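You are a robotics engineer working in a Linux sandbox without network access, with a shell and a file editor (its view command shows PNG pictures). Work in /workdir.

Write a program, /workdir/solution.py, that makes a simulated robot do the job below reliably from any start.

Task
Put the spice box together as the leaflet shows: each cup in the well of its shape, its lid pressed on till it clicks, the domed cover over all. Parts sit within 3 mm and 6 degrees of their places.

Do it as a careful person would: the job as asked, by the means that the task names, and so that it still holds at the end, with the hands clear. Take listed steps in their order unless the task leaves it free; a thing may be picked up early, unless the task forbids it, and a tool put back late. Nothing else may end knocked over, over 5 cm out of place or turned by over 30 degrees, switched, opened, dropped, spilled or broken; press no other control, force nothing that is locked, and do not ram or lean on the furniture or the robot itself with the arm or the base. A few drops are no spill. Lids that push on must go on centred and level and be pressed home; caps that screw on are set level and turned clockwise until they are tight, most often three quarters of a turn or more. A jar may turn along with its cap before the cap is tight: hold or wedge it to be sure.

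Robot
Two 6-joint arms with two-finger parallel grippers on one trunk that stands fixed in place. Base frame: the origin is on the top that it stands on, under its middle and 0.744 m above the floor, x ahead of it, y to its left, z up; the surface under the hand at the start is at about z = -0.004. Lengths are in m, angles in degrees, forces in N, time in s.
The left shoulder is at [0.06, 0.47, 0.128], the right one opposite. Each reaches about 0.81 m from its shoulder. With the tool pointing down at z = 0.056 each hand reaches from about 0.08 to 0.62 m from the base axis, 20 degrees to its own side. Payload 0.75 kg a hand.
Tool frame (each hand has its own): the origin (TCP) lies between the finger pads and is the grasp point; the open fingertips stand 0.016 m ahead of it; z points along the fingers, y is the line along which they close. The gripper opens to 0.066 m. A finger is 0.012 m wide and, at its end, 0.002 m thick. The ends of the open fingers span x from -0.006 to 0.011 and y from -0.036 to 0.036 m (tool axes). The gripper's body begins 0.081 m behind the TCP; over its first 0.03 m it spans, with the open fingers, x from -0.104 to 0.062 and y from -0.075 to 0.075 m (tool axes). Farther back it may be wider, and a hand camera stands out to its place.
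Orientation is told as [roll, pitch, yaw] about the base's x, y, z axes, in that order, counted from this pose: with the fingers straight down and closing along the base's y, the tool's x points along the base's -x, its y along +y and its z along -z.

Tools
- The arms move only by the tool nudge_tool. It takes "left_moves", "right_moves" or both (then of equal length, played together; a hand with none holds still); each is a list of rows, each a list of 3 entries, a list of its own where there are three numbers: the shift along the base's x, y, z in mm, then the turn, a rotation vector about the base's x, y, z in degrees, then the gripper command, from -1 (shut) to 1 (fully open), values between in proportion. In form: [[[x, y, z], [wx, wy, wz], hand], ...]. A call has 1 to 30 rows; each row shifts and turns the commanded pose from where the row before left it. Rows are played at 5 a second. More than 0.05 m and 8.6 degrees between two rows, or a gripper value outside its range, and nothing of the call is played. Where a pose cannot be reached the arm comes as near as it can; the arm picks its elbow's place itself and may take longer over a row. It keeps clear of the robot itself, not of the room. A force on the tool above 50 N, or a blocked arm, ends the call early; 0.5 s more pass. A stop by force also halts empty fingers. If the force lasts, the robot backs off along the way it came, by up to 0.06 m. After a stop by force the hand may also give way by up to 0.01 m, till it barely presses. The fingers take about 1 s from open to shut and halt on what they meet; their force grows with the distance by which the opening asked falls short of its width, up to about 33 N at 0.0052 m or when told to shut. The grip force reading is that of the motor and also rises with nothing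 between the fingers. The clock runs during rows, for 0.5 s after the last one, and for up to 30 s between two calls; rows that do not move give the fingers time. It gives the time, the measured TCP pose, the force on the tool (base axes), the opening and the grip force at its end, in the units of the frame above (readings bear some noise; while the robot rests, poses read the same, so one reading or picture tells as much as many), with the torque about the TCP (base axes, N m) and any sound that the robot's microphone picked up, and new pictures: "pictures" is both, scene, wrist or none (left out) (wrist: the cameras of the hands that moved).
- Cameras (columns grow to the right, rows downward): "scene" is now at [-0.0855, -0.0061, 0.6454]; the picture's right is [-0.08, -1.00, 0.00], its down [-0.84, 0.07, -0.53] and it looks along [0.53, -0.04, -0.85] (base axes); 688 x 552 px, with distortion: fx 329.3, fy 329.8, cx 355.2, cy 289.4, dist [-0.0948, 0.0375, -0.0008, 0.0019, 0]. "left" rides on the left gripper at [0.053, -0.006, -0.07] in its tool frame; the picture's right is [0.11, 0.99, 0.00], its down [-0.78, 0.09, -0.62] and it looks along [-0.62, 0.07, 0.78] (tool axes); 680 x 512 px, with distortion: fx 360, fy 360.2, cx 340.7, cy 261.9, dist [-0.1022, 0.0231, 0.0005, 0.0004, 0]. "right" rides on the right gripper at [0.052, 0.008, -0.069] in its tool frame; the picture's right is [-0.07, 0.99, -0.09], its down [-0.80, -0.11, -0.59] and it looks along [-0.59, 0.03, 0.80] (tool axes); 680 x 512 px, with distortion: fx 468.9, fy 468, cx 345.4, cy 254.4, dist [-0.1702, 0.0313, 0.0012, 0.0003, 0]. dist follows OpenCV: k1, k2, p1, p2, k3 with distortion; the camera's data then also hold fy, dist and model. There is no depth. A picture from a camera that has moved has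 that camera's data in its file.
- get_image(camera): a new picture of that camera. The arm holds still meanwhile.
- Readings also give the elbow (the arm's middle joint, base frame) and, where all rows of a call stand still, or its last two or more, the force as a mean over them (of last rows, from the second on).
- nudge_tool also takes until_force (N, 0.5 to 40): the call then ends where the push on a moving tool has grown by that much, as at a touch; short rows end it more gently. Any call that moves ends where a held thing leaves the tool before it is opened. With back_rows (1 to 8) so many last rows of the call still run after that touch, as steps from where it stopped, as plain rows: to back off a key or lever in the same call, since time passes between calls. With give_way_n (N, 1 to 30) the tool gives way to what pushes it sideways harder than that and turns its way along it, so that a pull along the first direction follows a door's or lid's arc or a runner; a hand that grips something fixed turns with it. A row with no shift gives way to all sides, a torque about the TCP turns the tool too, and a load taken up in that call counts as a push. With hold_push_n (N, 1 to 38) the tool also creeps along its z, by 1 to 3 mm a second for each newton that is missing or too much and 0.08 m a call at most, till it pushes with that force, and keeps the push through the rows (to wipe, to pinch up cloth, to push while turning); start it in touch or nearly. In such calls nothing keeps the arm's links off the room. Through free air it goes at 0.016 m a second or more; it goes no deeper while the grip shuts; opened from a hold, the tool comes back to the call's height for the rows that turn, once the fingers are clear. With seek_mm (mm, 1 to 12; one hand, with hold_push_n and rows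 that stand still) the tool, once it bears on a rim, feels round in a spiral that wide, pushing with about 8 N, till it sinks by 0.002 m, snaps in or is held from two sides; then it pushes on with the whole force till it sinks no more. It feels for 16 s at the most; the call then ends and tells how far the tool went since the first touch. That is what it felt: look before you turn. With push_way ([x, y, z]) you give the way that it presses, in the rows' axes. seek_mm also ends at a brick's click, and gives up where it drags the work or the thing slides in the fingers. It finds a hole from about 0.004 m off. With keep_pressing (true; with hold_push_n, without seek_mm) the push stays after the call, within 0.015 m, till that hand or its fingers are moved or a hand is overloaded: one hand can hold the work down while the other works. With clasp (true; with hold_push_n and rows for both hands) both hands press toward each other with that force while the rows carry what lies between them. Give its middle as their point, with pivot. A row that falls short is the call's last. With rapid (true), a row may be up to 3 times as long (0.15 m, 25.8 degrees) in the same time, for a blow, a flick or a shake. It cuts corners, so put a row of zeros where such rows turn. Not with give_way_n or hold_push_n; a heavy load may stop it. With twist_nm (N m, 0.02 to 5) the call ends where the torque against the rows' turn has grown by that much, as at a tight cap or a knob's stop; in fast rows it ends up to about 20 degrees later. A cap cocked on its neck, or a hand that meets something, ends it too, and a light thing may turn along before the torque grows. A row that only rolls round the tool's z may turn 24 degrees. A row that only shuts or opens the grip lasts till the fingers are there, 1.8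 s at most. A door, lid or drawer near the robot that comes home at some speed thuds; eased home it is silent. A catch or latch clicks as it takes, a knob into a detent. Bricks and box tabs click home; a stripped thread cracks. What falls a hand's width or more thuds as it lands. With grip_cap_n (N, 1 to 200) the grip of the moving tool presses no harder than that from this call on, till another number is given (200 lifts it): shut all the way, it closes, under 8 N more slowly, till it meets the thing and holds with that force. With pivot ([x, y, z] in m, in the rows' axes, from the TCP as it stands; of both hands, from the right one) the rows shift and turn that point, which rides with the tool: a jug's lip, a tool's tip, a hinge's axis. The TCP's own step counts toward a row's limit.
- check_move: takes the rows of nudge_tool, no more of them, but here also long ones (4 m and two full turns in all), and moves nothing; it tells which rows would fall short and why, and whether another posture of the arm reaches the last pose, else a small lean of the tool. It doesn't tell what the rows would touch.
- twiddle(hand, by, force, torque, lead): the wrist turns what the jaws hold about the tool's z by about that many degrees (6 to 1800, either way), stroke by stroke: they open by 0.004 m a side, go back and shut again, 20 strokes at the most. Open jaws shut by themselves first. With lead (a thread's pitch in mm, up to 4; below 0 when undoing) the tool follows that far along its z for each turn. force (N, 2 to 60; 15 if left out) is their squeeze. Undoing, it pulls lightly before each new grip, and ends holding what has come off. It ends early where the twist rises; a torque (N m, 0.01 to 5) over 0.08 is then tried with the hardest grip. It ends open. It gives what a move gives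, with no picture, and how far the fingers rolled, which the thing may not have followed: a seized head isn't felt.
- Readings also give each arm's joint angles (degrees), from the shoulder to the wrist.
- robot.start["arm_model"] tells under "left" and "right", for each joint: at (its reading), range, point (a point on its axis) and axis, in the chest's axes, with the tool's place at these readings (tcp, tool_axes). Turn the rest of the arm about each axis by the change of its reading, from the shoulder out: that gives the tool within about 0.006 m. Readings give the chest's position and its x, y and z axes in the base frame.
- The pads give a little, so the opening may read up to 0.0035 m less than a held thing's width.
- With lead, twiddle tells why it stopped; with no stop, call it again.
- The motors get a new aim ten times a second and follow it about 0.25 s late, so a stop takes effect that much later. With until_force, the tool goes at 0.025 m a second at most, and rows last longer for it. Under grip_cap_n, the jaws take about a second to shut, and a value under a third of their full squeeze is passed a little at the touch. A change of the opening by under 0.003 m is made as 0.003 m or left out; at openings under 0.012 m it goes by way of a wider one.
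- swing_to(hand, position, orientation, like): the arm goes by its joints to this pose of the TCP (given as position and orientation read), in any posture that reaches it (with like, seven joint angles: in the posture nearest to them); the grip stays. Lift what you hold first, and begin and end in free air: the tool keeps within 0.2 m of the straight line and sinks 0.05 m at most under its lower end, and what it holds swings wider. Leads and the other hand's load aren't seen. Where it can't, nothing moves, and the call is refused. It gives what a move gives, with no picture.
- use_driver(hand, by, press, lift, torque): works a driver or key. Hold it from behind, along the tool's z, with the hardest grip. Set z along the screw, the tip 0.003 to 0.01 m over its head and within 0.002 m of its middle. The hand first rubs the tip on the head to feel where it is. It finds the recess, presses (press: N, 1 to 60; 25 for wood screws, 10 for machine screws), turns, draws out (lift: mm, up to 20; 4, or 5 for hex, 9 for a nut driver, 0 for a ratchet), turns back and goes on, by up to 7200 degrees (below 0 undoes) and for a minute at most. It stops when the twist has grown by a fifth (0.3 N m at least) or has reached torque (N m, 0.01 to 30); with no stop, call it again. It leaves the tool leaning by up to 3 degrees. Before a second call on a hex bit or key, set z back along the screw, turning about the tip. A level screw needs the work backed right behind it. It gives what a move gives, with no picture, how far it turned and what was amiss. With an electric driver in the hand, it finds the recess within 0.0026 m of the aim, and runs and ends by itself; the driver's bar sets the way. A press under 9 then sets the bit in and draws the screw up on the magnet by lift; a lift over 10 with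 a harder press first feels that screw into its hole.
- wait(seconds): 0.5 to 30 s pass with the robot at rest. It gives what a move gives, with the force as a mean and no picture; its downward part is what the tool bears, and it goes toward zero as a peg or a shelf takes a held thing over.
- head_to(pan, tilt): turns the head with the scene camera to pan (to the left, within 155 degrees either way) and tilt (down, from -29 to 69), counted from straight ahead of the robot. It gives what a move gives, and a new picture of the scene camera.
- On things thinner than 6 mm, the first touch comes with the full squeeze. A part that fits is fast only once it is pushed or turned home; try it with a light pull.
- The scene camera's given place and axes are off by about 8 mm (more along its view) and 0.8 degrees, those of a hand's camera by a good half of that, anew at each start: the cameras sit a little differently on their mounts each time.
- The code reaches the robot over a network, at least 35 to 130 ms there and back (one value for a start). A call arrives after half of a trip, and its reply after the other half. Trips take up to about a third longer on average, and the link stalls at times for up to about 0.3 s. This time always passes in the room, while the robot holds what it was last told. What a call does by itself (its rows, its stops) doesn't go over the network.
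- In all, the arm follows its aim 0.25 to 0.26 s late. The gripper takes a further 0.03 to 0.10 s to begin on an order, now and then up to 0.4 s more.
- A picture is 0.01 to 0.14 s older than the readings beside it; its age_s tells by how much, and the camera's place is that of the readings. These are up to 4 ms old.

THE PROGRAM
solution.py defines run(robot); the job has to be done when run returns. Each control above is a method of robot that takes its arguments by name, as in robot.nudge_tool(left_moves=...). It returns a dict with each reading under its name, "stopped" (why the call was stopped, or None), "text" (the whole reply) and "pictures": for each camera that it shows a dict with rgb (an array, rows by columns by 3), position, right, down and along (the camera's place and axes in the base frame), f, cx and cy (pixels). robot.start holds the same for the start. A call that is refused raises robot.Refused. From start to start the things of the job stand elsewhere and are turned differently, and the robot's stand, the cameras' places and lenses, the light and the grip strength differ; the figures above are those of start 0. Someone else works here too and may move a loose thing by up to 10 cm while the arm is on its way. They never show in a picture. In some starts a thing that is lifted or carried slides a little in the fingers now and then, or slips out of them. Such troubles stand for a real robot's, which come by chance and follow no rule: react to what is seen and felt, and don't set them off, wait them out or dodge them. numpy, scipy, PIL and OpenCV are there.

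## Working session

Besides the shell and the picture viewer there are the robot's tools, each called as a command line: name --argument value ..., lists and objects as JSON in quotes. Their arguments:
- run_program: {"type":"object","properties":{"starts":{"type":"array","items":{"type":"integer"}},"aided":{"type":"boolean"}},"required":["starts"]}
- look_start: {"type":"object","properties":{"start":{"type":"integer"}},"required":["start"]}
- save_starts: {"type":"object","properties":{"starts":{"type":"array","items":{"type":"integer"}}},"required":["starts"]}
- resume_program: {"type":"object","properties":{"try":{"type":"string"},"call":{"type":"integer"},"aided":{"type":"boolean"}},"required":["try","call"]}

Start 0 reads:
t: 0.0
left_position: [0.292, 0.3011, 0.3307]
left_orientation: [0.7, 0.9, -0.1]
left_contact_force: [-0.1, -0.4, -0.4]
left_wrist_torque: [0.03, -0.02, 0.02]
left_grip_width: 0.0659
left_grasp_force: 0.1
left_joint angles: [36.1, -10.0, 0.0, 81.2, 0.0, 109.9, 36.0]
left_elbow: [0.0661, 0.4662, 0.4339]
right_position: [0.2869, 0.0057, 0.204]
right_orientation: [-1.2, 0.7, 0.5]
right_contact_force: [-2.0, -3.6, -2.0]
right_wrist_torque: [0.05, -0.05, -0.02]
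right_grip_width: 0.0659
right_grasp_force: 0.1
right_joint angles: [64.5, 42.9, 0.0, 28.4, 0.1, 110.2, 64.0]
right_elbow: [0.1669, -0.246, 0.3071]
chest position: [-0.0001, -0.0001, 0.1279]
chest axes: [[1.0, -0.0003, 0.0], [0.0003, 1.0, 0.0], [0.0, 0.0, 1.0]]
head pan, tilt: [-4.7, 57.8]
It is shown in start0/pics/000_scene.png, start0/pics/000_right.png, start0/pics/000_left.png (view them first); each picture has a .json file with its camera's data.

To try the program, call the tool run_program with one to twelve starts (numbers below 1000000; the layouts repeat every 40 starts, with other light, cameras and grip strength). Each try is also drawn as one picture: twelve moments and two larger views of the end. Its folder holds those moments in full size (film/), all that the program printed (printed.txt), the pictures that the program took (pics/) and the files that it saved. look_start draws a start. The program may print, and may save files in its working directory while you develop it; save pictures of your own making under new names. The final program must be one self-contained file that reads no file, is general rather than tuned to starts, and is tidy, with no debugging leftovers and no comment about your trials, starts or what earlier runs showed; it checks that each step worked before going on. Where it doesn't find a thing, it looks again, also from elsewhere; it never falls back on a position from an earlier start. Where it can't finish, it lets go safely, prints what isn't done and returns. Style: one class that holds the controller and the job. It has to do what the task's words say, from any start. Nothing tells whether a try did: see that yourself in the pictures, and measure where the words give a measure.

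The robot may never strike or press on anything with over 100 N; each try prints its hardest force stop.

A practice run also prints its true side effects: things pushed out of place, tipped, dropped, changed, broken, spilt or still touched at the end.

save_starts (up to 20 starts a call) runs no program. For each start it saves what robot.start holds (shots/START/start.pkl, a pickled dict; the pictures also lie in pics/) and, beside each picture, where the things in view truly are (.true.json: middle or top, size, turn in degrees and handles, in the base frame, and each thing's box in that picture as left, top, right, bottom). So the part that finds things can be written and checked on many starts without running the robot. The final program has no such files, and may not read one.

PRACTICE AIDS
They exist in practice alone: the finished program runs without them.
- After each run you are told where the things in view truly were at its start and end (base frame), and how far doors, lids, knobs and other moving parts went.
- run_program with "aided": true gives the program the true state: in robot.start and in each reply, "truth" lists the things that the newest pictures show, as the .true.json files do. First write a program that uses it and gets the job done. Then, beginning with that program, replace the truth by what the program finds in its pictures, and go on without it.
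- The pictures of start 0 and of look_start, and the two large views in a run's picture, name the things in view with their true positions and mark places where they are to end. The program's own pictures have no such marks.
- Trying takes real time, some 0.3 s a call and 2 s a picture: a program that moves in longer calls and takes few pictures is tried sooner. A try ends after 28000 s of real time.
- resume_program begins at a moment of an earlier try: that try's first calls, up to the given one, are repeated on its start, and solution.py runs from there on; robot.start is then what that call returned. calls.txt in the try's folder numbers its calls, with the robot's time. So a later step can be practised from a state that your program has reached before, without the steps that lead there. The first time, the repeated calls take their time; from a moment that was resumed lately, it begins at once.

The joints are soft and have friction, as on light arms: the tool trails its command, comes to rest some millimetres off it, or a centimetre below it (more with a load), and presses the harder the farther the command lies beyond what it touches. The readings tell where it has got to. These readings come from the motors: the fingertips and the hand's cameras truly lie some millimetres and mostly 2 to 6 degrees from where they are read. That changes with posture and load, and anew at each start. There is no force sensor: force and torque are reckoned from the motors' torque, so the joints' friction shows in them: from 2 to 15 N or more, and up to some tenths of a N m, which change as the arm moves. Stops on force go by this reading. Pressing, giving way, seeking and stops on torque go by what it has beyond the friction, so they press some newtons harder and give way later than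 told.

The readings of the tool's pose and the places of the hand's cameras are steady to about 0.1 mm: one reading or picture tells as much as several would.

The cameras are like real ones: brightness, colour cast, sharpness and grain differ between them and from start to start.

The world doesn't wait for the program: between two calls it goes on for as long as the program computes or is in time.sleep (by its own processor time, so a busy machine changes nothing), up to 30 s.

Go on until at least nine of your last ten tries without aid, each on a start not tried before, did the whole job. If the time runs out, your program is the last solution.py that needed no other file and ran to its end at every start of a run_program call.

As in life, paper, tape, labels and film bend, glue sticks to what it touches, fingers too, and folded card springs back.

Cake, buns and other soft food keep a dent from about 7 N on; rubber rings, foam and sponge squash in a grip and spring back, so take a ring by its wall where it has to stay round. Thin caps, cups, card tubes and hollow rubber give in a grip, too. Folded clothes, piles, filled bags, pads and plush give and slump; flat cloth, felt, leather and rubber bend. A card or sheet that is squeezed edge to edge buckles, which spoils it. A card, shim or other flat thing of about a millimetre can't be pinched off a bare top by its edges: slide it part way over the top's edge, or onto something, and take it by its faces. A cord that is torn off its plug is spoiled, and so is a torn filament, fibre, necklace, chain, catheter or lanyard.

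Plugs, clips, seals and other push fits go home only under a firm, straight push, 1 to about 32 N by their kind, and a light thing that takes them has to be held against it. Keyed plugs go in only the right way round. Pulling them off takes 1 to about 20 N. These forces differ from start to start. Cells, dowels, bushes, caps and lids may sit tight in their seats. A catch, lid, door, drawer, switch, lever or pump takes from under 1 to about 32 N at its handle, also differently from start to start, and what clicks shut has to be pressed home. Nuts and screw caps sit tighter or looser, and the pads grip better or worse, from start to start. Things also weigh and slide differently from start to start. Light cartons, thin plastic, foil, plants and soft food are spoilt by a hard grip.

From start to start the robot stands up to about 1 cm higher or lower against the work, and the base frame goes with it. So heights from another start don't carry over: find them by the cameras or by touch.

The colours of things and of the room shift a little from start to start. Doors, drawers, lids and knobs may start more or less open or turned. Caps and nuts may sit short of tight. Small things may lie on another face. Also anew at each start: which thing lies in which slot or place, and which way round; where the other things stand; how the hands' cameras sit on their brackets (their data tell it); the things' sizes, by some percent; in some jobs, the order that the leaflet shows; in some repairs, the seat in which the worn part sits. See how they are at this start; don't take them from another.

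```bash
cd /workdir; ls -laR . | head -50; for f in start0/pics/*.json; do echo $f; cat $f; echo; done; nproc; free -g; python3 -V; pip list 2>/dev/null
```

```text
.:
total 16
drwxr-xr-x  4 agent agent 4096 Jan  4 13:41 .
drwxr-xr-x 22 root  root  4096 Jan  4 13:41 ..
drwxr-xr-x  2 agent agent 4096 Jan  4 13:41 pics
drwxr-xr-x  3 agent agent 4096 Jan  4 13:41 start0

./pics:
total 8
drwxr-xr-x 2 agent agent 4096 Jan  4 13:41 .
drwxr-xr-x 4 agent agent 4096 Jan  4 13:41 ..

./start0:
total 12
drwxr-xr-x 3 agent agent 4096 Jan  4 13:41 .
drwxr-xr-x 4 agent agent 4096 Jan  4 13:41 ..
drwxr-xr-x 2 agent agent 4096 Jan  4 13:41 pics

./start0/pics:
total 1380
drwxr-xr-x 2 agent agent   4096 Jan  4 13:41 .
drwxr-xr-x 3 agent agent   4096 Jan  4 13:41 ..
-rw-r--r-- 1 agent agent    273 Jan  1  1970 000_left.json
-rw-r--r-- 1 agent agent 415603 Jan  1  1970 000_left.png
-rw-r--r-- 1 agent agent    276 Jan  1  1970 000_right.json
-rw-r--r-- 1 agent agent 442761 Jan  1  1970 000_right.png
-rw-r--r-- 1 agent agent    279 Jan  1  1970 000_scene.json
-rw-r--r-- 1 agent agent 527945 Jan  1  1970 000_scene.png
start0/pics/000_left.json
{"position": [0.2404, 0.2951, 0.401], "right": [-0.11, 0.9938, 0.0156], "down": [0.7881, 0.0776, 0.6107], "along": [0.6058, 0.0795, -0.7917], "f": 360.0, "cx": 340.7, "cy": 261.9, "fy": 360.2, "dist": [-0.1022, 0.0231, 0.0005, 0.0004, 0], "model": "radial", "age_s": 0.018}
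start0/pics/000_right.json
{"position": [0.2366, 0.0138, 0.2724], "right": [0.0667, 0.9955, 0.0666], "down": [0.8092, -0.0931, 0.5801], "along": [0.5838, 0.0152, -0.8118], "f": 468.9, "cx": 345.4, "cy": 254.4, "fy": 468.0, "dist": [-0.1702, 0.0313, 0.0012, 0.0003, 0], "model": "radial", "age_s": 0.022}
start0/pics/000_scene.json
{"position": [-0.0855, -0.0061, 0.6454], "right": [-0.082, -0.9966, 0.0], "down": [-0.8431, 0.0694, -0.5333], "along": [0.5315, -0.0437, -0.8459], "f": 329.3, "cx": 355.2, "cy": 289.4, "fy": 329.8, "dist": [-0.0948, 0.0375, -0.0008, 0.0019, 0], "model": "radial", "age_s": 0.036}
2
               total        used        free      shared  buff/cache   available
Mem:               3           0           3           0           0           3
Swap:              0           0           0
Python 3.13.15
```

View /workdir/start0/pics/000_scene.png

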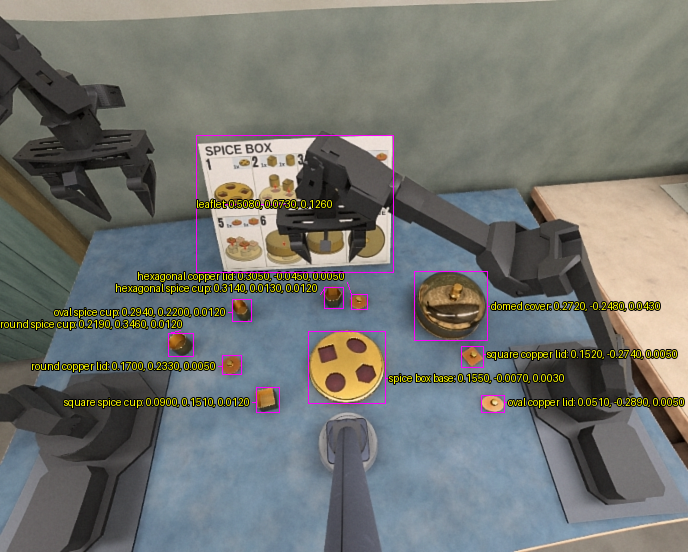

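View /workdir/start0/pics/000_right.png

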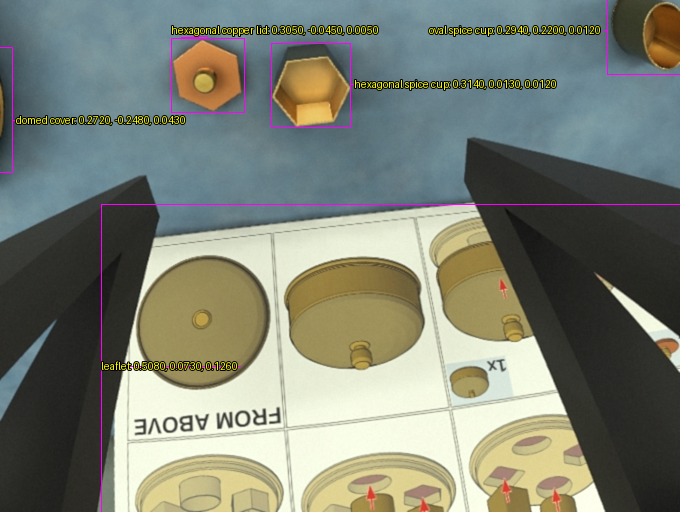

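View /workdir/start0/pics/000_left.png

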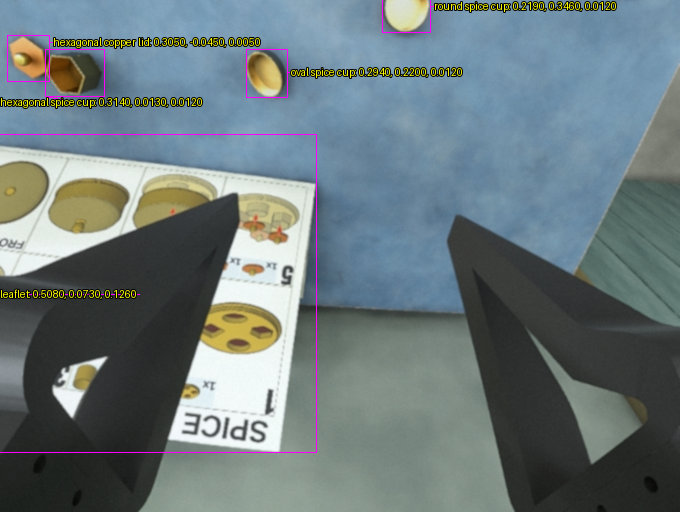

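save_starts --starts '[0,1,2,3,4,5,6,7,8,9,10,11,12,13,14,15,16,17,18,19]'

```text
shots/0: start.pkl, pics/000_scene.true.json, pics/000_right.true.json, pics/000_left.true.json
shots/1: start.pkl, pics/000_scene.true.json, pics/000_right.true.json, pics/000_left.true.json
shots/2: start.pkl, pics/000_scene.true.json, pics/000_right.true.json, pics/000_left.true.json
shots/3: start.pkl, pics/000_scene.true.json, pics/000_right.true.json, pics/000_left.true.json
shots/4: start.pkl, pics/000_scene.true.json, pics/000_right.true.json, pics/000_left.true.json
shots/5: start.pkl, pics/000_scene.true.json, pics/000_right.true.json, pics/000_left.true.json
shots/6: start.pkl, pics/000_scene.true.json, pics/000_right.true.json, pics/000_left.true.json
shots/7: start.pkl, pics/000_scene.true.json, pics/000_right.true.json, pics/000_left.true.json
shots/8: start.pkl, pics/000_scene.true.json, pics/000_right.true.json, pics/000_left.true.json
shots/9: start.pkl, pics/000_scene.true.json, pics/000_right.true.json, pics/000_left.true.json
shots/10: start.pkl, pics/000_scene.true.json, pics/000_right.true.json, pics/000_left.true.json
shots/11: start.pkl, pics/000_scene.true.json, pics/000_right.true.json, pics/000_left.true.json
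shots/12: start.pkl, pics/000_scene.true.json, pics/000_right.true.json, pics/000_left.true.json
shots/13: start.pkl, pics/000_scene.true.json, pics/000_right.true.json, pics/000_left.true.json
shots/14: start.pkl, pics/000_scene.true.json, pics/000_right.true.json, pics/000_left.true.json
shots/15: start.pkl, pics/000_scene.true.json, pics/000_right.true.json, pics/000_left.true.json
shots/16: start.pkl, pics/000_scene.true.json, pics/000_right.true.json, pics/000_left.true.json
shots/17: start.pkl, pics/000_scene.true.json, pics/000_right.true.json, pics/000_left.true.json
shots/18: start.pkl, pics/000_scene.true.json, pics/000_right.true.json, pics/000_left.true.json
shots/19: start.pkl, pics/000_scene.true.json, pics/000_right.true.json, pics/000_left.true.json
```

```bash
cd /workdir; ls -R shots | head -30; cat shots/0/pics/*scene*.true.json; python3 -c "
import cv2, scipy, numpy, PIL; print(cv2.__version__, scipy.__version__, numpy.__version__, PIL.__version__)
import pkgutil; print([m.name for m in pkgutil.iter_modules() if 'site-packages' in str(m.module_finder)])"; which gcc g++ cc
```

```text
shots:
0
1
10
11
12
13
14
15
16
17
18
19
2
3
4
5
6
7
8
9

shots/0:
pics
start.pkl

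shots/0/pics:
000_left.json
000_left.png
000_left.true.json
{"time_s": 0.0, "things": [{"name": "spice box base", "centre": [0.155, -0.007, 0.003], "size": [0.156, 0.156, 0.016], "yaw": 12.0, "tilt": 0, "foot_top_z": [-0.004, 0.011], "box": [308, 331, 385, 403]}, {"name": "round spice cup", "centre": [0.219, 0.346, 0.012], "size": [0.039, 0.039, 0.033], "yaw": -72.0, "tilt": 0, "foot_top_z": [-0.004, 0.029], "box": [168, 333, 193, 356]}, {"name": "square spice cup", "centre": [0.09, 0.151, 0.012], "size": [0.033, 0.033, 0.033], "yaw": 101.0, "tilt": 0, "foot_top_z": [-0.004, 0.029], "box": [256, 387, 279, 412]}, {"name": "hexagonal spice cup", "centre": [0.314, 0.013, 0.012], "size": [0.042, 0.036, 0.033], "yaw": 30.0, "tilt": 0, "foot_top_z": [-0.004, 0.029], "box": [324, 287, 343, 308]}, {"name": "oval spice cup", "centre": [0.294, 0.22, 0.012], "size": [0.044, 0.031, 0.033], "yaw": -147.0, "tilt": 0, "foot_top_z": [-0.004, 0.029], "box": [232, 299, 251, 321]}, {"name": "domed cover", "centre": [0.272, -0.248, 0.043], "size": [0.154, 0.154, 0.095], "yaw": -70.0, "tilt": 0, "foot_top_z": [-0.004, 0.09], "box": [414, 271, 487, 340]}, {"name": "round copper lid", "centre": [0.17, 0.233, 0.005], "size": [0.039, 0.039, 0.019], "yaw": 120.0, "tilt": 0, "foot_top_z": [-0.004, 0.015], "box": [222, 355, 241, 374]}, {"name": "square copper lid", "centre": [0.152, -0.274, 0.005], "size": [0.033, 0.033, 0.019], "yaw": 27.0, "tilt": 0, "foot_top_z": [-0.004, 0.015], "box": [461, 346, 483, 367]}, {"name": "hexagonal copper lid", "centre": [0.305, -0.045, 0.005], "size": [0.042, 0.036, 0.019], "yaw": 57.0, "tilt": 0, "foot_top_z": [-0.004, 0.015], "box": [351, 294, 367, 309]}, {"name": "oval copper lid", "centre": [0.051, -0.289, 0.005], "size": [0.044, 0.031, 0.019], "yaw": 82.0, "tilt":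 0, "foot_top_z": [-0.004, 0.015], "box": [481, 395, 504, 412]}, {"name": "leaflet", "centre": [0.508, 0.073, 0.126], "size": [0.413, 0.19, 0.261], "yaw": -91.0, "tilt": 0, "foot_top_z": [-0.004, 0.257], "box": [196, 135, 393, 272]}]}4.12.0 1.16.1 2.3.5 12.3.0
['OpenGL', 'PIL', 'absl', 'etils', 'fsspec', 'glfw', 'importlib_resources', 'mujoco', 'numpy', 'scipy', 'typing_extensions', 'zipp']which: no gcc in (/usr/local/sbin:/usr/local/bin:/usr/sbin:/usr/bin:/sbin:/bin)
which: no g++ in (/usr/local/sbin:/usr/local/bin:/usr/sbin:/usr/bin:/sbin:/bin)
which: no cc in (/usr/local/sbin:/usr/local/bin:/usr/sbin:/usr/bin:/sbin:/bin)
```

```bash
cd /workdir; python3 -c "
import pickle, json
d=pickle.load(open('shots/0/start.pkl','rb'))
for k,v in d.items():
    if k=='pictures':
        for c,p in v.items(): print(c,{a:(b if a!='rgb' else b.shape) for a,b in p.items()})
    else: print(k,repr(v))
for s in range(20):
    print('---',s)
    T={}
    for c in ['left','right','scene']:
        for t in json.load(open(f'shots/{s}/pics/000_{c}.true.json'))['things']: T[t['name']]=t
    for n in sorted(T): t=T[n]; print('  ',n,t['centre'],t['size'],t['yaw'],t['tilt'],t['foot_top_z'], {k:v for k,v in t.items() if k not in ['name','centre','size','yaw','tilt','foot_top_z','box']} or '')
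" | head -170
python3 -c "
from PIL import Image
W=Image.new('RGB',(688*3,552*2))
for i in range(6):
    W.paste(Image.open(f'/workdir/shots/{i+1}/pics/000_scene.png'),(688*(i%3),552*(i//3)))
W.save('/tmp/m.png')"
```

```text
stopped None
text 't: 0.0\nleft_position: [0.292, 0.3011, 0.3307]\nleft_orientation: [0.7, 0.9, -0.1]\nleft_contact_force: [-0.1, -0.4, -0.4]\nleft_wrist_torque: [0.03, -0.02, 0.02]\nleft_grip_width: 0.0659\nleft_grasp_force: 0.1\nleft_joint angles: [36.1, -10.0, 0.0, 81.2, 0.0, 109.9, 36.0]\nleft_elbow: [0.0661, 0.4662, 0.4339]\nright_position: [0.2869, 0.0057, 0.204]\nright_orientation: [-1.2, 0.7, 0.5]\nright_contact_force: [-2.0, -3.6, -2.0]\nright_wrist_torque: [0.05, -0.05, -0.02]\nright_grip_width: 0.0659\nright_grasp_force: 0.1\nright_joint angles: [64.5, 42.9, 0.0, 28.4, 0.1, 110.2, 64.0]\nright_elbow: [0.1669, -0.246, 0.3071]\nchest position: [-0.0001, -0.0001, 0.1279]\nchest axes: [[1.0, -0.0003, 0.0], [0.0003, 1.0, 0.0], [0.0, 0.0, 1.0]]\nhead pan, tilt: [-4.7, 57.8]'
t 0.0
left_position [0.292, 0.3011, 0.3307]
left_orientation [0.7, 0.9, -0.1]
left_contact_force [-0.1, -0.4, -0.4]
left_wrist_torque [0.03, -0.02, 0.02]
left_grip_width 0.0659
left_grasp_force 0.1
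left_joint angles [36.1, -10.0, 0.0, 81.2, 0.0, 109.9, 36.0]
left_elbow [0.0661, 0.4662, 0.4339]
right_position [0.2869, 0.0057, 0.204]
right_orientation [-1.2, 0.7, 0.5]
right_contact_force [-2.0, -3.6, -2.0]
right_wrist_torque [0.05, -0.05, -0.02]
right_grip_width 0.0659
right_grasp_force 0.1
right_joint angles [64.5, 42.9, 0.0, 28.4, 0.1, 110.2, 64.0]
right_elbow [0.1669, -0.246, 0.3071]
chest position [-0.0001, -0.0001, 0.1279]
chest axes [[1.0, -0.0003, 0.0], [0.0003, 1.0, 0.0], [0.0, 0.0, 1.0]]
head pan, tilt [-4.7, 57.8]
scene {'position': array([-0.0855, -0.0061,  0.6454]), 'right': array([-0.082 , -0.9966,  0.    ]), 'down': array([-0.8431,  0.0694, -0.5333]), 'along': array([ 0.5315, -0.0437, -0.8459]), 'f': 329.3, 'cx': 355.2, 'cy': 289.4, 'fy': 329.8, 'dist': array([-0.0948,  0.0375, -0.0008,  0.0019,  0.    ]), 'model': 'radial', 'age_s': 0.036, 'rgb': (552, 688, 3)}
right {'position': array([0.2366, 0.0138, 0.2724]), 'right': array([0.0667, 0.9955, 0.0666]), 'down': array([ 0.8092, -0.0931,  0.5801]), 'along': array([ 0.5838,  0.0152, -0.8118]), 'f': 468.9, 'cx': 345.4, 'cy': 254.4, 'fy': 468.0, 'dist': array([-0.1702,  0.0313,  0.0012,  0.0003,  0.    ]), 'model': 'radial', 'age_s': 0.022, 'rgb': (512, 680, 3)}
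left {'position': array([0.2404, 0.2951, 0.401 ]), 'right': array([-0.11  ,  0.9938,  0.0156]), 'down': array([0.7881, 0.0776, 0.6107]), 'along': array([ 0.6058,  0.0795, -0.7917]), 'f': 360.0, 'cx': 340.7, 'cy': 261.9, 'fy': 360.2, 'dist': array([-0.1022,  0.0231,  0.0005,  0.0004,  0.    ]), 'model': 'radial', 'age_s': 0.018, 'rgb': (512, 680, 3)}
arm_model {'left': {'at': [36.05, -9.96, 0.0, 81.15, 0.0, 109.94, 35.96], 'range': [[-175.0, 175.0], [-104.0, 70.0], [0.0, 0.0], [2.0, 178.0], [-175.0, 175.0], [-105.0, 126.0], [-175.0, 175.0]], 'point': [[0.06, 0.47, -0.048], [0.06, 0.47, 0.0], [0.06, 0.47, 0.0], [0.0655, 0.466, 0.3058], [0.2185, 0.3546, 0.3703], [0.2951, 0.2989, 0.4025], [0.2934, 0.3001, 0.2978]], 'axis': [[0.0, 0.0, -1.0], [0.5885, 0.8085, 0.0], [0.0, 0.0, 0.0], [0.5885, 0.8085, 0.0], [-0.7653, 0.5571, -0.3224], [0.5885, 0.8085, 0.0], [0.016, -0.0116, 0.9998]], 'slides': [False, False, False, False, False, False, False], 'tcp': [0.2919, 0.3012, 0.2028], 'tool_axes': [[-0.9999, 0.0008, 0.0153], [0.0009, 0.9999, 0.0116], [-0.0152, 0.0116, -0.9998]]}, 'right': {'at': [64.47, 42.91, 0.0, 28.36, 0.12, 110.16, 63.95], 'range': [[-175.0, 175.0], [-104.0, 70.0], [0.0, 0.0], [2.0, 178.0], [-175.0, 175.0], [-105.0, 126.0], [-175.0, 175.0]], 'point': [[0.06, -0.47, -0.048], [0.06, -0.47, 0.0], [0.06, -0.47, 0.0], [0.1668, -0.2463, 0.1792], [0.2485, -0.0754, 0.2434], [0.2893, 0.01, 0.2755], [0.288, 0.0078, 0.1708]], 'axis': [[0.0, 0.0, 1.0], [-0.9023, 0.431, 0.0], [0.0, 0.0, 0.0], [-0.9023, 0.431, 0.0], [0.4082, 0.8546, 0.3211], [-0.9026, 0.4304, 0.002], [-0.0125, -0.0217, -0.9997]], 'slides': [False, False, False, False, False, False, False], 'tcp': [0.2869, 0.0057, 0.0759], 'tool_axes': [[-0.9999, -0.0088, 0.0119], [-0.0091, 0.9997, -0.0216], [-0.0117, -0.0217, -0.9997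]]}}
--- 0
   domed cover [0.272, -0.248, 0.043] [0.154, 0.154, 0.095] -70.0 0 [-0.004, 0.09] 
   hexagonal copper lid [0.305, -0.045, 0.005] [0.042, 0.036, 0.019] 57.0 0 [-0.004, 0.015] 
   hexagonal spice cup [0.314, 0.013, 0.012] [0.042, 0.036, 0.033] 30.0 0 [-0.004, 0.029] 
   leaflet [0.508, 0.073, 0.126] [0.413, 0.19, 0.261] -91.0 0 [-0.004, 0.257] 
   oval copper lid [0.051, -0.289, 0.005] [0.044, 0.031, 0.019] 82.0 0 [-0.004, 0.015] 
   oval spice cup [0.294, 0.22, 0.012] [0.044, 0.031, 0.033] -147.0 0 [-0.004, 0.029] 
   round copper lid [0.17, 0.233, 0.005] [0.039, 0.039, 0.019] 120.0 0 [-0.004, 0.015] 
   round spice cup [0.219, 0.346, 0.012] [0.039, 0.039, 0.033] -72.0 0 [-0.004, 0.029] 
   spice box base [0.155, -0.007, 0.003] [0.156, 0.156, 0.016] 12.0 0 [-0.004, 0.011] 
   square copper lid [0.152, -0.274, 0.005] [0.033, 0.033, 0.019] 27.0 0 [-0.004, 0.015] 
   square spice cup [0.09, 0.151, 0.012] [0.033, 0.033, 0.033] 101.0 0 [-0.004, 0.029] 
--- 1
   domed cover [0.334, -0.351, 0.042] [0.157, 0.157, 0.097] 45.0 0 [-0.006, 0.091] 
   hexagonal copper lid [0.282, -0.193, 0.004] [0.043, 0.037, 0.02] 69.0 0 [-0.006, 0.014] 
   hexagonal spice cup [0.474, 0.017, 0.011] [0.043, 0.037, 0.034] 148.0 0 [-0.006, 0.028] 
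   leaflet [0.603, -0.193, 0.127] [0.424, 0.194, 0.268] -103.0 0 [-0.006, 0.261] 
   oval copper lid [0.161, -0.228, 0.004] [0.045, 0.031, 0.02] -7.0 0 [-0.006, 0.014] 
   oval spice cup [0.385, 0.142, 0.011] [0.045, 0.031, 0.034] 175.0 0 [-0.006, 0.028] 
   round copper lid [0.134, -0.328, 0.004] [0.04, 0.04, 0.02] 97.0 0 [-0.006, 0.014] 
   round spice cup [0.442, -0.034, 0.011] [0.04, 0.04, 0.034] 119.0 0 [-0.006, 0.028] 
   spice box base [0.331, -0.061, 0.002] [0.16, 0.16, 0.016] -82.0 0 [-0.006, 0.01] 
   square copper lid [0.357, 0.293, 0.004] [0.034, 0.034, 0.02] -139.0 0 [-0.006, 0.014] 
   square spice cup [0.195, 0.066, 0.011] [0.034, 0.034, 0.034] -110.0 0 [-0.006, 0.028] 
--- 2
   domed cover [0.403, -0.314, 0.04] [0.155, 0.155, 0.096] -176.0 0 [-0.008, 0.088] 
   hexagonal copper lid [0.423, 0.376, 0.002] [0.042, 0.037, 0.02] 60.0 0 [-0.008, 0.012] 
   hexagonal spice cup [0.399, 0.124, 0.009] [0.042, 0.037, 0.034] -48.0 0 [-0.008, 0.026] 
   leaflet [0.632, -0.061, 0.127] [0.427, 0.196, 0.27] -80.0 0 [-0.008, 0.262] 
   oval copper lid [0.219, -0.002, 0.002] [0.044, 0.031, 0.02] 57.0 0 [-0.008, 0.012] 
   oval spice cup [0.206, 0.071, 0.009] [0.044, 0.031, 0.034] 11.0 0 [-0.008, 0.026] 
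   round copper lid [0.223, -0.403, 0.002] [0.039, 0.039, 0.02] 37.0 0 [-0.008, 0.012] 
   round spice cup [0.176, 0.33, 0.009] [0.039, 0.039, 0.034] 37.0 0 [-0.008, 0.026] 
   spice box base [0.408, -0.074, 0.0] [0.158, 0.158, 0.016] -162.0 0 [-0.008, 0.008] 
   square copper lid [0.241, -0.126, 0.002] [0.034, 0.034, 0.02] -48.0 0 [-0.008, 0.012] 
   square spice cup [0.364, 0.27, 0.009] [0.034, 0.034, 0.034] -93.0 0 [-0.008, 0.026] 
--- 3
   domed cover [0.317, -0.162, 0.043] [0.154, 0.154, 0.095] -171.0 0 [-0.004, 0.09] 
   hexagonal copper lid [0.21, 0.014, 0.005] [0.042, 0.036, 0.019] -45.0 0 [-0.004, 0.015] 
   hexagonal spice cup [0.353, 0.341, 0.012] [0.042, 0.036, 0.033] 170.0 0 [-0.004, 0.029] 
   leaflet [0.62, -0.04, 0.124] [0.405, 0.186, 0.256] -101.0 0 [-0.004, 0.252] 
   oval copper lid [-0.014, -0.171, 0.005] [0.044, 0.031, 0.019] -16.0 0 [-0.004, 0.015] 
   oval spice cup [0.409, 0.084, 0.012] [0.044, 0.031, 0.033] 163.0 0 [-0.004, 0.029] 
   round copper lid [0.244, 0.368, 0.005] [0.039, 0.039, 0.019] 6.0 0 [-0.004, 0.015] 
   round spice cup [0.408, 0.281, 0.012] [0.039, 0.039, 0.033] -170.0 0 [-0.004, 0.029] 
   spice box base [0.094, 0.153, 0.003] [0.156, 0.156, 0.016] -170.0 0 [-0.004, 0.011] 
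   square copper lid [0.051, -0.143, 0.005] [0.033, 0.033, 0.019] -24.0 0 [-0.004, 0.015] 
   square spice cup [0.277, 0.164, 0.012] [0.033, 0.033, 0.033] -15.0 0 [-0.004, 0.029] 
--- 4
   domed cover [0.244, -0.203, 0.043] [0.158, 0.158, 0.098] -93.0 0 [-0.006, 0.091] 
   hexagonal copper lid [0.024, -0.183, 0.004] [0.043, 0.037, 0.02] 98.0 0 [-0.006, 0.014] 
   hexagonal spice cup [0.507, 0.302, 0.011] [0.043, 0.037, 0.035] -90.0 0 [-0.006, 0.028] 
   leaflet [0.568, -0.125, 0.119] [0.397, 0.182, 0.251] -108.0 0 [-0.006, 0.244] 
   oval copper lid [0.159, 0.349, 0.004] [0.045, 0.032, 0.02] -40.0 0 [-0.006, 0.014] 
   oval spice cup [0.461, 0.155, 0.011] [0.045, 0.032, 0.035] -98.0 0 [-0.006, 0.028] 
   round copper lid [0.187, -0.027, 0.004] [0.04, 0.04, 0.02] 143.0 0 [-0.006, 0.014] 
   round spice cup [0.1, 0.171, 0.011] [0.04, 0.04, 0.035] -110.0 0 [-0.006, 0.028] 
   spice box base [0.36, 0.015, 0.002] [0.161, 0.161, 0.016] -10.0 0 [-0.006, 0.01] 
   square copper lid [0.35, -0.342, 0.004] [0.035, 0.035, 0.02] -149.0 0 [-0.006, 0.014] 
   square spice cup [0.325, 0.174, 0.011] [0.035, 0.035, 0.035] -15.0 0 [-0.006, 0.028] 
--- 5
   domed cover [0.365, -0.365, 0.043] [0.16, 0.16, 0.099] 134.0 0 [-0.006, 0.093] 
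   hexagonal copper lid [0.199, 0.335, 0.004] [0.044, 0.038, 0.02] 95.0 0 [-0.006, 0.014] 
   hexagonal spice cup [0.344, 0.093, 0.011] [0.044, 0.038, 0.035] -121.0 0 [-0.006, 0.029] 
   leaflet [0.591, -0.026, 0.137] [0.452, 0.207, 0.286] -84.0 0 [-0.006, 0.28] 
   oval copper lid [0.071, -0.28, 0.004] [0.046, 0.032, 0.02] 151.0 0 [-0.006, 0.014] 
   oval spice cup [0.217, 0.087, 0.011] [0.046, 0.032, 0.035] 107.0 0 [-0.006, 0.029] 
   round copper lid [0.127, 0.049, 0.004] [0.041, 0.041, 0.02] -119.0 0 [-0.006, 0.014] 
   round spice cup [0.175, -0.069, 0.011] [0.041, 0.041, 0.035] 175.0 0 [-0.006, 0.029] 
   spice box base [0.341, -0.096, 0.002] [0.163, 0.163, 0.016] 92.0 0 [-0.006, 0.01] 
   square copper lid [0.183, -0.345, 0.004] [0.035, 0.035, 0.02] 36.0 0 [-0.006, 0.014] 
   square spice cup [0.201, 0.275, 0.011] [0.035, 0.035, 0.035] -109.0 0 [-0.006, 0.029] 
--- 6
   domed cover [0.35, -0.286, 0.046] [0.156, 0.156, 0.096] 85.0 0 [-0.002, 0.094] 
   hexagonal copper lid [0.2, -0.289, 0.008] [0.042, 0.037, 0.02] -74.0 0 [-0.002, 0.017] 
   hexagonal spice cup [0.058, 0.147, 0.015] [0.042, 0.037, 0.034] 103.0 0 [-0.002, 0.032] 
   leaflet [0.559, -0.049, 0.132] [0.425, 0.195, 0.268] -96.0 0 [-0.002, 0.266] 
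   oval copper lid [0.118, 0.326, 0.008] [0.044, 0.031, 0.02] -95.0 0 [-0.002, 0.017] 
   oval spice cup [0.415, -0.025, 0.015] [0.044, 0.031, 0.034] 26.0 0 [-0.002, 0.032] 
   round copper lid [0.069, -0.342, 0.008] [0.04, 0.04, 0.02] -85.0 0 [-0.002, 0.017] 
   round spice cup [0.239, 0.284, 0.015] [0.04, 0.04, 0.034] -23.0 0 [-0.002, 0.032] 
   spice box base [0.232, 0.006, 0.006] [0.158, 0.158, 0.016] -35.0 0 [-0.002, 0.014] 
   square copper lid [0.343, -0.144, 0.008] [0.034, 0.034, 0.02] -118.0 0 [-0.002, 0.017] 
   square spice cup [0.312, 0.231, 0.015] [0.034, 0.034, 0.034] 158.0 0 [-0.002, 0.032] 
--- 7
   domed cover [0.265, -0.304, 0.042] [0.155, 0.155, 0.096] 162.0 0 [-0.006, 0.09] 
   hexagonal copper lid [0.369, -0.164, 0.004] [0.042, 0.037, 0.019] 91.0 0 [-0.006, 0.014] 
   hexagonal spice cup [0.462, 0.277, 0.011] [0.042, 0.037, 0.034] -44.0 0 [-0.006, 0.028] 
   leaflet [0.626, 0.002, 0.129] [0.427, 0.196, 0.27] -103.0 0 [-0.006, 0.264] 
   oval copper lid [0.483, 0.185, 0.004] [0.044, 0.031, 0.019] 96.0 0 [-0.006, 0.014] 
   oval spice cup [0.263, 0.203, 0.011] [0.044, 0.031, 0.034] 59.0 0 [-0.006, 0.028] 
   round copper lid [0.145, -0.105, 0.004] [0.039, 0.039, 0.019] 61.0 0 [-0.006, 0.014] 
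   round spice cup [0.374, 0.328, 0.011] [0.039, 0.039, 0.034] -62.0 0 [-0.006, 0.028] 
   spice box base [0.337, 0.019, 0.002] [0.157, 0.157, 0.016] 50.0 0 [-0.006, 0.01] 
   square copper lid [0.142, 0.118, 0.004] [0.034, 0.034, 0.019] 87.0 0 [-0.006, 0.014] 
   square spice cup [0.412, 0.38, 0.011] [0.034, 0.034, 0.034] -26.0 0 [-0.006, 0.028] 
--- 8
   domed cover [0.397, -0.17, 0.049] [0.161, 0.161, 0.099] -92.0 0 [-0.001, 0.099] 
   hexagonal copper lid [0.17, 0.01, 0.009] [0.044, 0.038, 0.02] -117.0 0 [-0.001, 0.02] 
   hexagonal spice cup [0.412, 0.331, 0.017] [0.044, 0.038, 0.035] -13.0 0 [-0.001, 0.034] 
   leaflet [0.62, 0.148, 0.132] [0.42, 0.193, 0.265] -98.0 0 [-0.001, 0.265] 
   oval copper lid [0.314, -0.291, 0.009] [0.046, 0.032, 0.02] -20.0 0 [-0.001, 0.02] 
   oval spice cup [0.367, 0.247, 0.017] [0.046, 0.032, 0.035] -28.0 0 [-0.001, 0.034] 
   round copper lid [0.085, -0.126, 0.009] [0.041, 0.041, 0.02] 58.0 0 [-0.001, 0.02] 
   round spice cup [0.184, 0.278, 0.017] [0.041, 0.041, 0.035] -93.0 0 [-0.001, 0.034] 
   spice box base [0.282, 0.104, 0.008] [0.164, 0.164, 0.016] -87.0 0 [-0.001, 0.016] 
   square copper lid [0.446, 0.265, 0.009] [0.035, 0.035, 0.02] -17.0 0 [-0.001, 0.02] 
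   square spice cup [0.416, 0.029, 0.017] [0.035, 0.035, 0.035] -30.0 0 [-0.001, 0.034] 
--- 9
   domed cover [0.343, -0.283, 0.041] [0.155, 0.155, 0.096] -162.0 0 [-0.006, 0.089] 
   hexagonal copper lid [0.217, -0.319, 0.003] [0.042, 0.037, 0.019] 69.0 0 [-0.006, 0.013] 
   hexagonal spice cup [0.168, 0.355, 0.011] [0.042, 0.037, 0.034] 102.0 0 [-0.006, 0.027] 
   leaflet [0.594, -0.072, 0.122] [0.405, 0.186, 0.256] -83.0 0 [-0.006, 0.25] 
   oval copper lid [0.362, 0.207, 0.003] [0.044, 0.031, 0.019] 106.0 0 [-0.006, 0.013] 
   oval spice cup [0.335, 0.283, 0.011] [0.044, 0.031, 0.034] -84.0 0 [-0.006, 0.027] 
   round copper lid [0.283, -0.105, 0.003] [0.039, 0.039, 0.019] -17.0 0 [-0.006, 0.013] 
   round spice cup [0.189, 0.21, 0.011] [0.039, 0.039, 0.034] 110.0 0 [-0.006, 0.027] 
   spice box base [0.216, 0.076, 0.002] [0.157, 0.157, 0.016] -65.0 0 [-0.006, 0.009] 
   square copper lid [0.386, 0.052, 0.003] [0.034, 0.034, 0.019] 20.0 0 [-0.006, 0.013] 
   square spice cup [0.241, 0.284, 0.011] [0.034, 0.034, 0.034] 108.0 0 [-0.006, 0.027] 
--- 10
   domed cover [0.419, -0.319, 0.05] [0.163, 0.163, 0.101] -139.0 0 [0.0, 0.101] 
   hexagonal copper lid [0.123, -0.183, 0.01] [0.045, 0.039, 0.021] 106.0 0 [0.0, 0.02] 
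   hexagonal spice cup [-0.002, 0.208, 0.017] [0.045, 0.039, 0.036] 27.0 0 [0.0, 0.035] 
   leaflet [0.576, 0.125, 0.135] [0.427, 0.196, 0.27] -83.0 0 [0.0, 0.27] 
   oval copper lid [0.431, -0.187, 0.01] [0.047, 0.033, 0.021] 54.0 0 [0.0, 0.02] 
   oval spice cup [0.018, 0.107, 0.017] [0.047, 0.033, 0.036] 27.0 0 [0.0, 0.035] 
   round copper lid [0.158, -0.096, 0.01] [0.042, 0.042, 0.021] -98.0 0 [0.0, 0.02] 
   round spice cup [0.166, 0.06, 0.017] [0.042, 0.042, 0.036] -176.0 0 [0.0, 0.035] 
   spice box base [0.353, 0.017, 0.008] [0.166, 0.166, 0.017] -51.0 0 [0.0, 0.016] 
   square copper lid [0.179, 0.287, 0.01] [0.036, 0.036, 0.021] -90.0 0 [0.0, 0.02] 
   square spice cup [0.37, 0.215, 0.017] [0.036, 0.036, 0.036] 38.0 0 [0.0, 0.035] 
--- 11
   domed cover [0.332, -0.371, 0.041] [0.157, 0.157, 0.097] -175.0 0 [-0.008, 0.089] 
   hexagonal copper lid [0.118, -0.228, 0.002] [0.043, 0.037, 0.02] -136.0 0 [-0.008, 0.012] 
   hexagonal spice cup [0.16, 0.149, 0.009] [0.043, 0.037, 0.034] -44.0 0 [-0.008, 0.026] 
   leaflet [0.605, -0.139, 0.126] [0.424, 0.194, 0.268] -94.0 0 [-0.008, 0.26] 
   oval copper lid [0.174, 0.024, 0.002] [0.045, 0.031, 0.02] 123.0 0 [-0.008, 0.012] 
   oval spice cup [0.224, 0.274, 0.009] [0.045, 0.031, 0.034] 145.0 0 [-0.008, 0.026] 
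   round copper lid [0.157, -0.152, 0.002] [0.04, 0.04, 0.02] -155.0 0 [-0.008, 0.012] 
   round spice cup [0.42, 0.07, 0.009] [0.04, 0.04, 0.034] -45.0 0 [-0.008, 0.026] 
   spice box base [0.371, -0.091, 0.0] [0.159, 0.159, 0.016] 169.0 0 [-0.008, 0.008] 
   square copper lid [0.005, -0.223, 0.002] [0.034, 0.034, 0.02] 14.0 0 [-0.008, 0.012] 
   square spice cup [0.383, 0.18, 0.009] [0.034, 0.034, 0.034] -102.0 0 [-0.008, 0.026] Exception ignored on flushing sys.stdout:
BrokenPipeError: [Errno 32] Broken pipe
```

View /tmp/m.png

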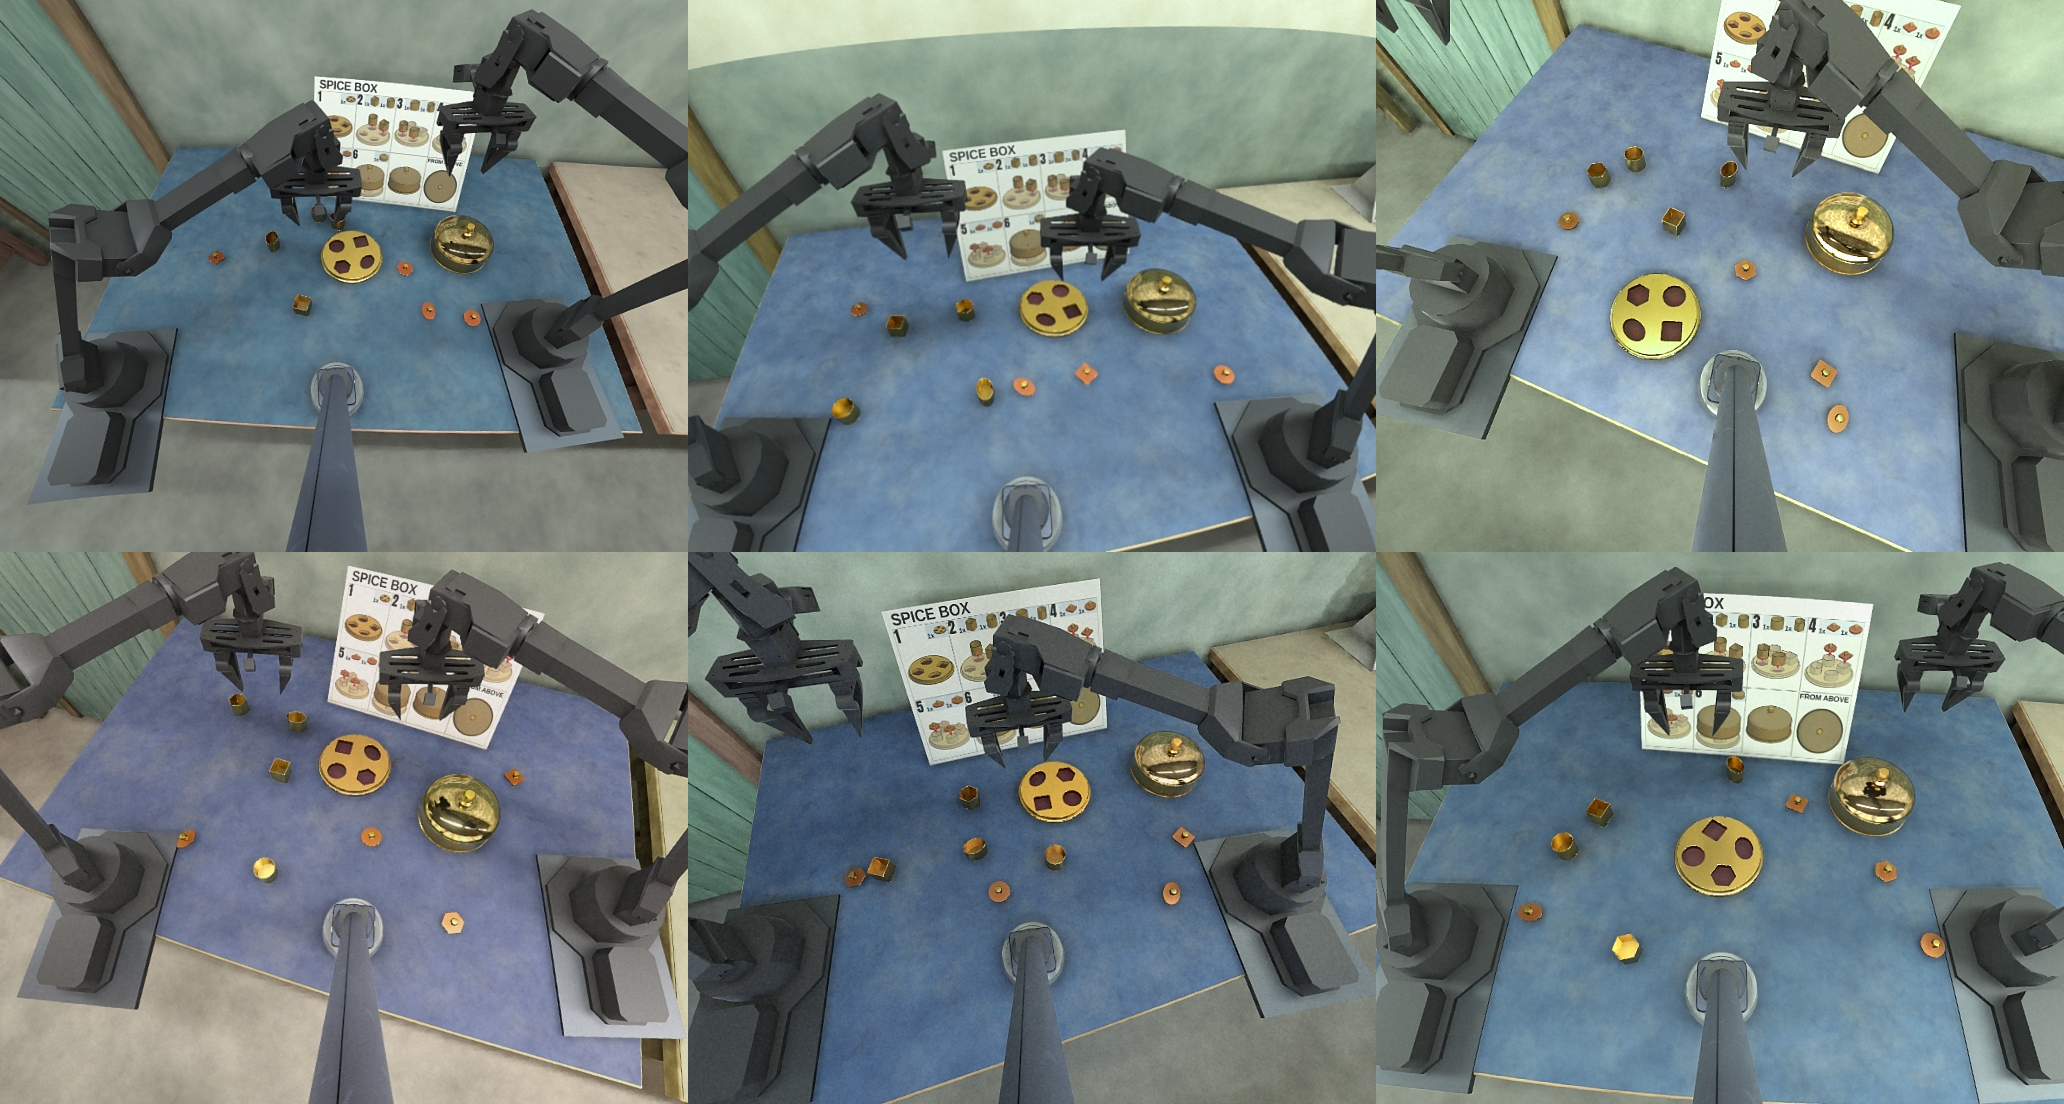

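```bash
cd /workdir; mkdir -p dev; cat > dev/truth.py <<'E'
import json, numpy as np
def start_truth(s):
    T={}
    for c in ['left','right','scene']:
        for t in json.load(open(f'/workdir/shots/{s}/pics/000_{c}.true.json'))['things']: T[t['name']]=t
    return T
E
python3 -c "
import sys; sys.path.insert(0,'dev')
from truth import *
import pickle
L=np.array([.06,.47]);R=np.array([.06,-.47])
for s in range(20):
    T=start_truth(s); d=pickle.load(open(f'shots/{s}/start.pkl','rb'))
    o=''
    for n in sorted(T):
        if n=='leaflet': continue
        c=np.array(T[n]['centre'][:2]); w=n.split()
        o+=' %s%s %2.0f/%2.0f/%2.0f'%(w[0][0],w[-1][0].upper(),100*np.linalg.norm(c-L),100*np.linalg.norm(c-R),100*np.linalg.norm(c))
        if T[n]['tilt']: o+='TILT'
    print(s,len(T),o, T['spice box base']['size'][0], [(round(p['f']),p['rgb'].shape[:2]) for p in d['pictures'].values()] if s<4 else [round(p['f']) for p in d['pictures'].values()])
"
python3 -c "
import sys; sys.path.insert(0,'dev')
from truth import *
from PIL import Image
W=Image.new('RGB',(500*4,330*5))
for i in range(20):
    b=[t for t in json.load(open(f'/workdir/shots/{i}/pics/000_scene.true.json'))['things'] if t['name']=='leaflet'][0]['box']
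    W.paste(Image.open(f'/workdir/shots/{i}/pics/000_scene.png').crop(b).resize((500,330),Image.LANCZOS),(500*(i%4),330*(i//4)))
W.save('/tmp/m.png')"
```

```text
0 11  dC 75/31/37 hL 57/49/31 hC 52/55/31 oL 76/18/29 oC 34/73/37 rL 26/71/29 rC 20/83/41 sB 49/47/16 sL 75/22/31 sC 32/62/18 0.156 [(329, (552, 688)), (469, (512, 680)), (360, (512, 680))]
1 11  dC 87/30/48 hL 70/35/34 hC 61/64/47 oL 71/26/28 oC 46/69/41 rL 80/16/35 rC 63/58/44 sB 60/49/34 sL 35/82/46 sC 43/55/21 0.16 [(292, (552, 688)), (397, (512, 680)), (443, (512, 680))]
2 11  dC 86/38/51 hL 37/92/57 hC 48/68/42 oL 50/49/22 oC 42/56/22 rL 89/18/46 rC 18/81/37 sB 65/53/41 sL 62/39/27 sC 36/80/45 0.158 [(355, (552, 688)), (390, (512, 680)), (433, (512, 680))]
3 11  dC 68/40/36 hL 48/51/21 hC 32/86/49 oL 65/31/17 oC 52/65/42 rL 21/86/44 rC 40/83/50 sB 32/62/18 sL 61/33/15 sC 38/67/32 0.156 [(374, (552, 688)), (404, (512, 680)), (437, (512, 680))]
4 11  dC 70/32/32 hL 65/29/18 hC 48/89/59 oL 16/82/38 oC 51/74/49 rL 51/46/19 rC 30/64/20 sB 55/57/36 sL 86/32/49 sC 40/70/37 0.161 [352, 387, 475]
5 11  dC 89/32/52 hL 19/82/39 hC 47/63/36 oL 75/19/29 oC 41/58/23 rL 43/52/14 rC 55/42/19 sB 63/47/35 sL 82/18/39 sC 24/76/34 0.163 [339, 476, 418]
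6 11  dC 81/34/45 hL 77/23/35 hC 32/62/16 oL 16/80/35 oC 61/57/42 rL 81/13/35 rC 26/77/37 sB 49/51/23 sL 68/43/37 sC 35/74/39 0.158 [398, 418, 392]
7 11  dC 80/26/40 hL 71/43/40 hC 45/85/54 oL 51/78/52 oC 34/70/33 rL 58/37/18 rC 34/86/50 sB 53/56/34 sL 36/59/18 sC 36/92/56 0.157 [334, 380, 443]
8 11  dC 72/45/43 hL 47/49/17 hC 38/87/53 oL 80/31/43 oC 38/78/44 rL 60/34/15 rC 23/76/33 sB 43/62/30 sL 44/83/52 sC 57/61/42 0.164 [358, 427, 447]
9 11  dC 80/34/44 hL 80/22/39 hC 16/83/39 oL 40/74/42 oC 33/80/44 rL 62/43/30 rC 29/69/28 sB 42/57/23 sL 53/62/39 sC 26/78/37 0.157 [310, 402, 377]
10 11  dC 87/39/53 hL 66/29/22 hC 27/68/21 oL 75/47/47 oC 37/58/11 rL 57/39/18 rC 42/54/18 sB 54/57/35 sL 22/77/34 sC 40/75/43 0.166 [369, 413, 431]
11 11  dC 88/29/50 hL 70/25/26 hC 34/63/22 oL 46/51/18 oC 26/76/35 rL 63/33/22 rC 54/65/43 sB 64/49/38 sL 70/25/22 sC 43/73/42 0.159 [383, 421, 390]
12 11  dC 80/46/51 hL 42/84/52 hC 41/77/45 oL 63/53/40 oC 52/75/50 rL 70/24/25 rC 23/73/30 sB 48/57/30 sL 44/51/11 sC 39/98/62 0.159 [285, 420, 379]
13 11  dC 73/41/41 hL 83/17/39 hC 37/91/55 oL 31/67/27 oC 28/94/55 rL 48/55/27 rC 50/71/45 sB 59/62/44 sL 54/51/29 sC 40/77/45 0.156 [356, 387, 388]
14 11  dC 90/44/58 hL 90/22/49 hC 57/73/52 oL 46/70/41 oC 20/84/41 rL 72/26/30 rC 56/44/23 sB 65/55/44 sL 81/24/40 sC 34/68/31 0.164 [292, 434, 370]
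15 11  dC 84/38/49 hL 60/35/19 hC 43/73/43 oL 69/37/34 oC 40/67/34 rL 41/54/15 rC 39/61/27 sB 56/52/32 sL 30/66/23 sC 68/53/45 0.158 [398, 413, 404]
16 11  dC 98/36/61 hL 98/22/56 hC 66/35/29 oL 80/41/48 oC 27/67/23 rL 30/74/36 rC 75/45/46 sB 54/51/28 sL 71/24/27 sC 17/77/31 0.163 [380, 430, 383]
17 11  dC 87/46/56 hL 97/26/57 hC 40/65/32 oL 48/74/46 oC 22/85/44 rL 69/25/24 rC 37/62/25 sB 60/50/35 sL 62/36/23 sC 62/68/51 0.156 [348, 385, 370]
18 11  dC 82/40/49 hL 38/65/30 hC 62/64/48 oL 44/52/16 oC 46/71/42 rL 70/25/27 rC 40/81/48 sB 56/55/36 sL 59/36/19 sC 39/73/39 0.159 [288, 387, 432]
19 11  dC 81/36/46 hL 28/87/48 hC 56/67/46 oL 42/55/19 oC 55/76/52 rL 77/23/35 rC 70/54/47 sB 53/53/30 sL 95/17/52 sC 37/68/33 0.165 [366, 361, 425]
```

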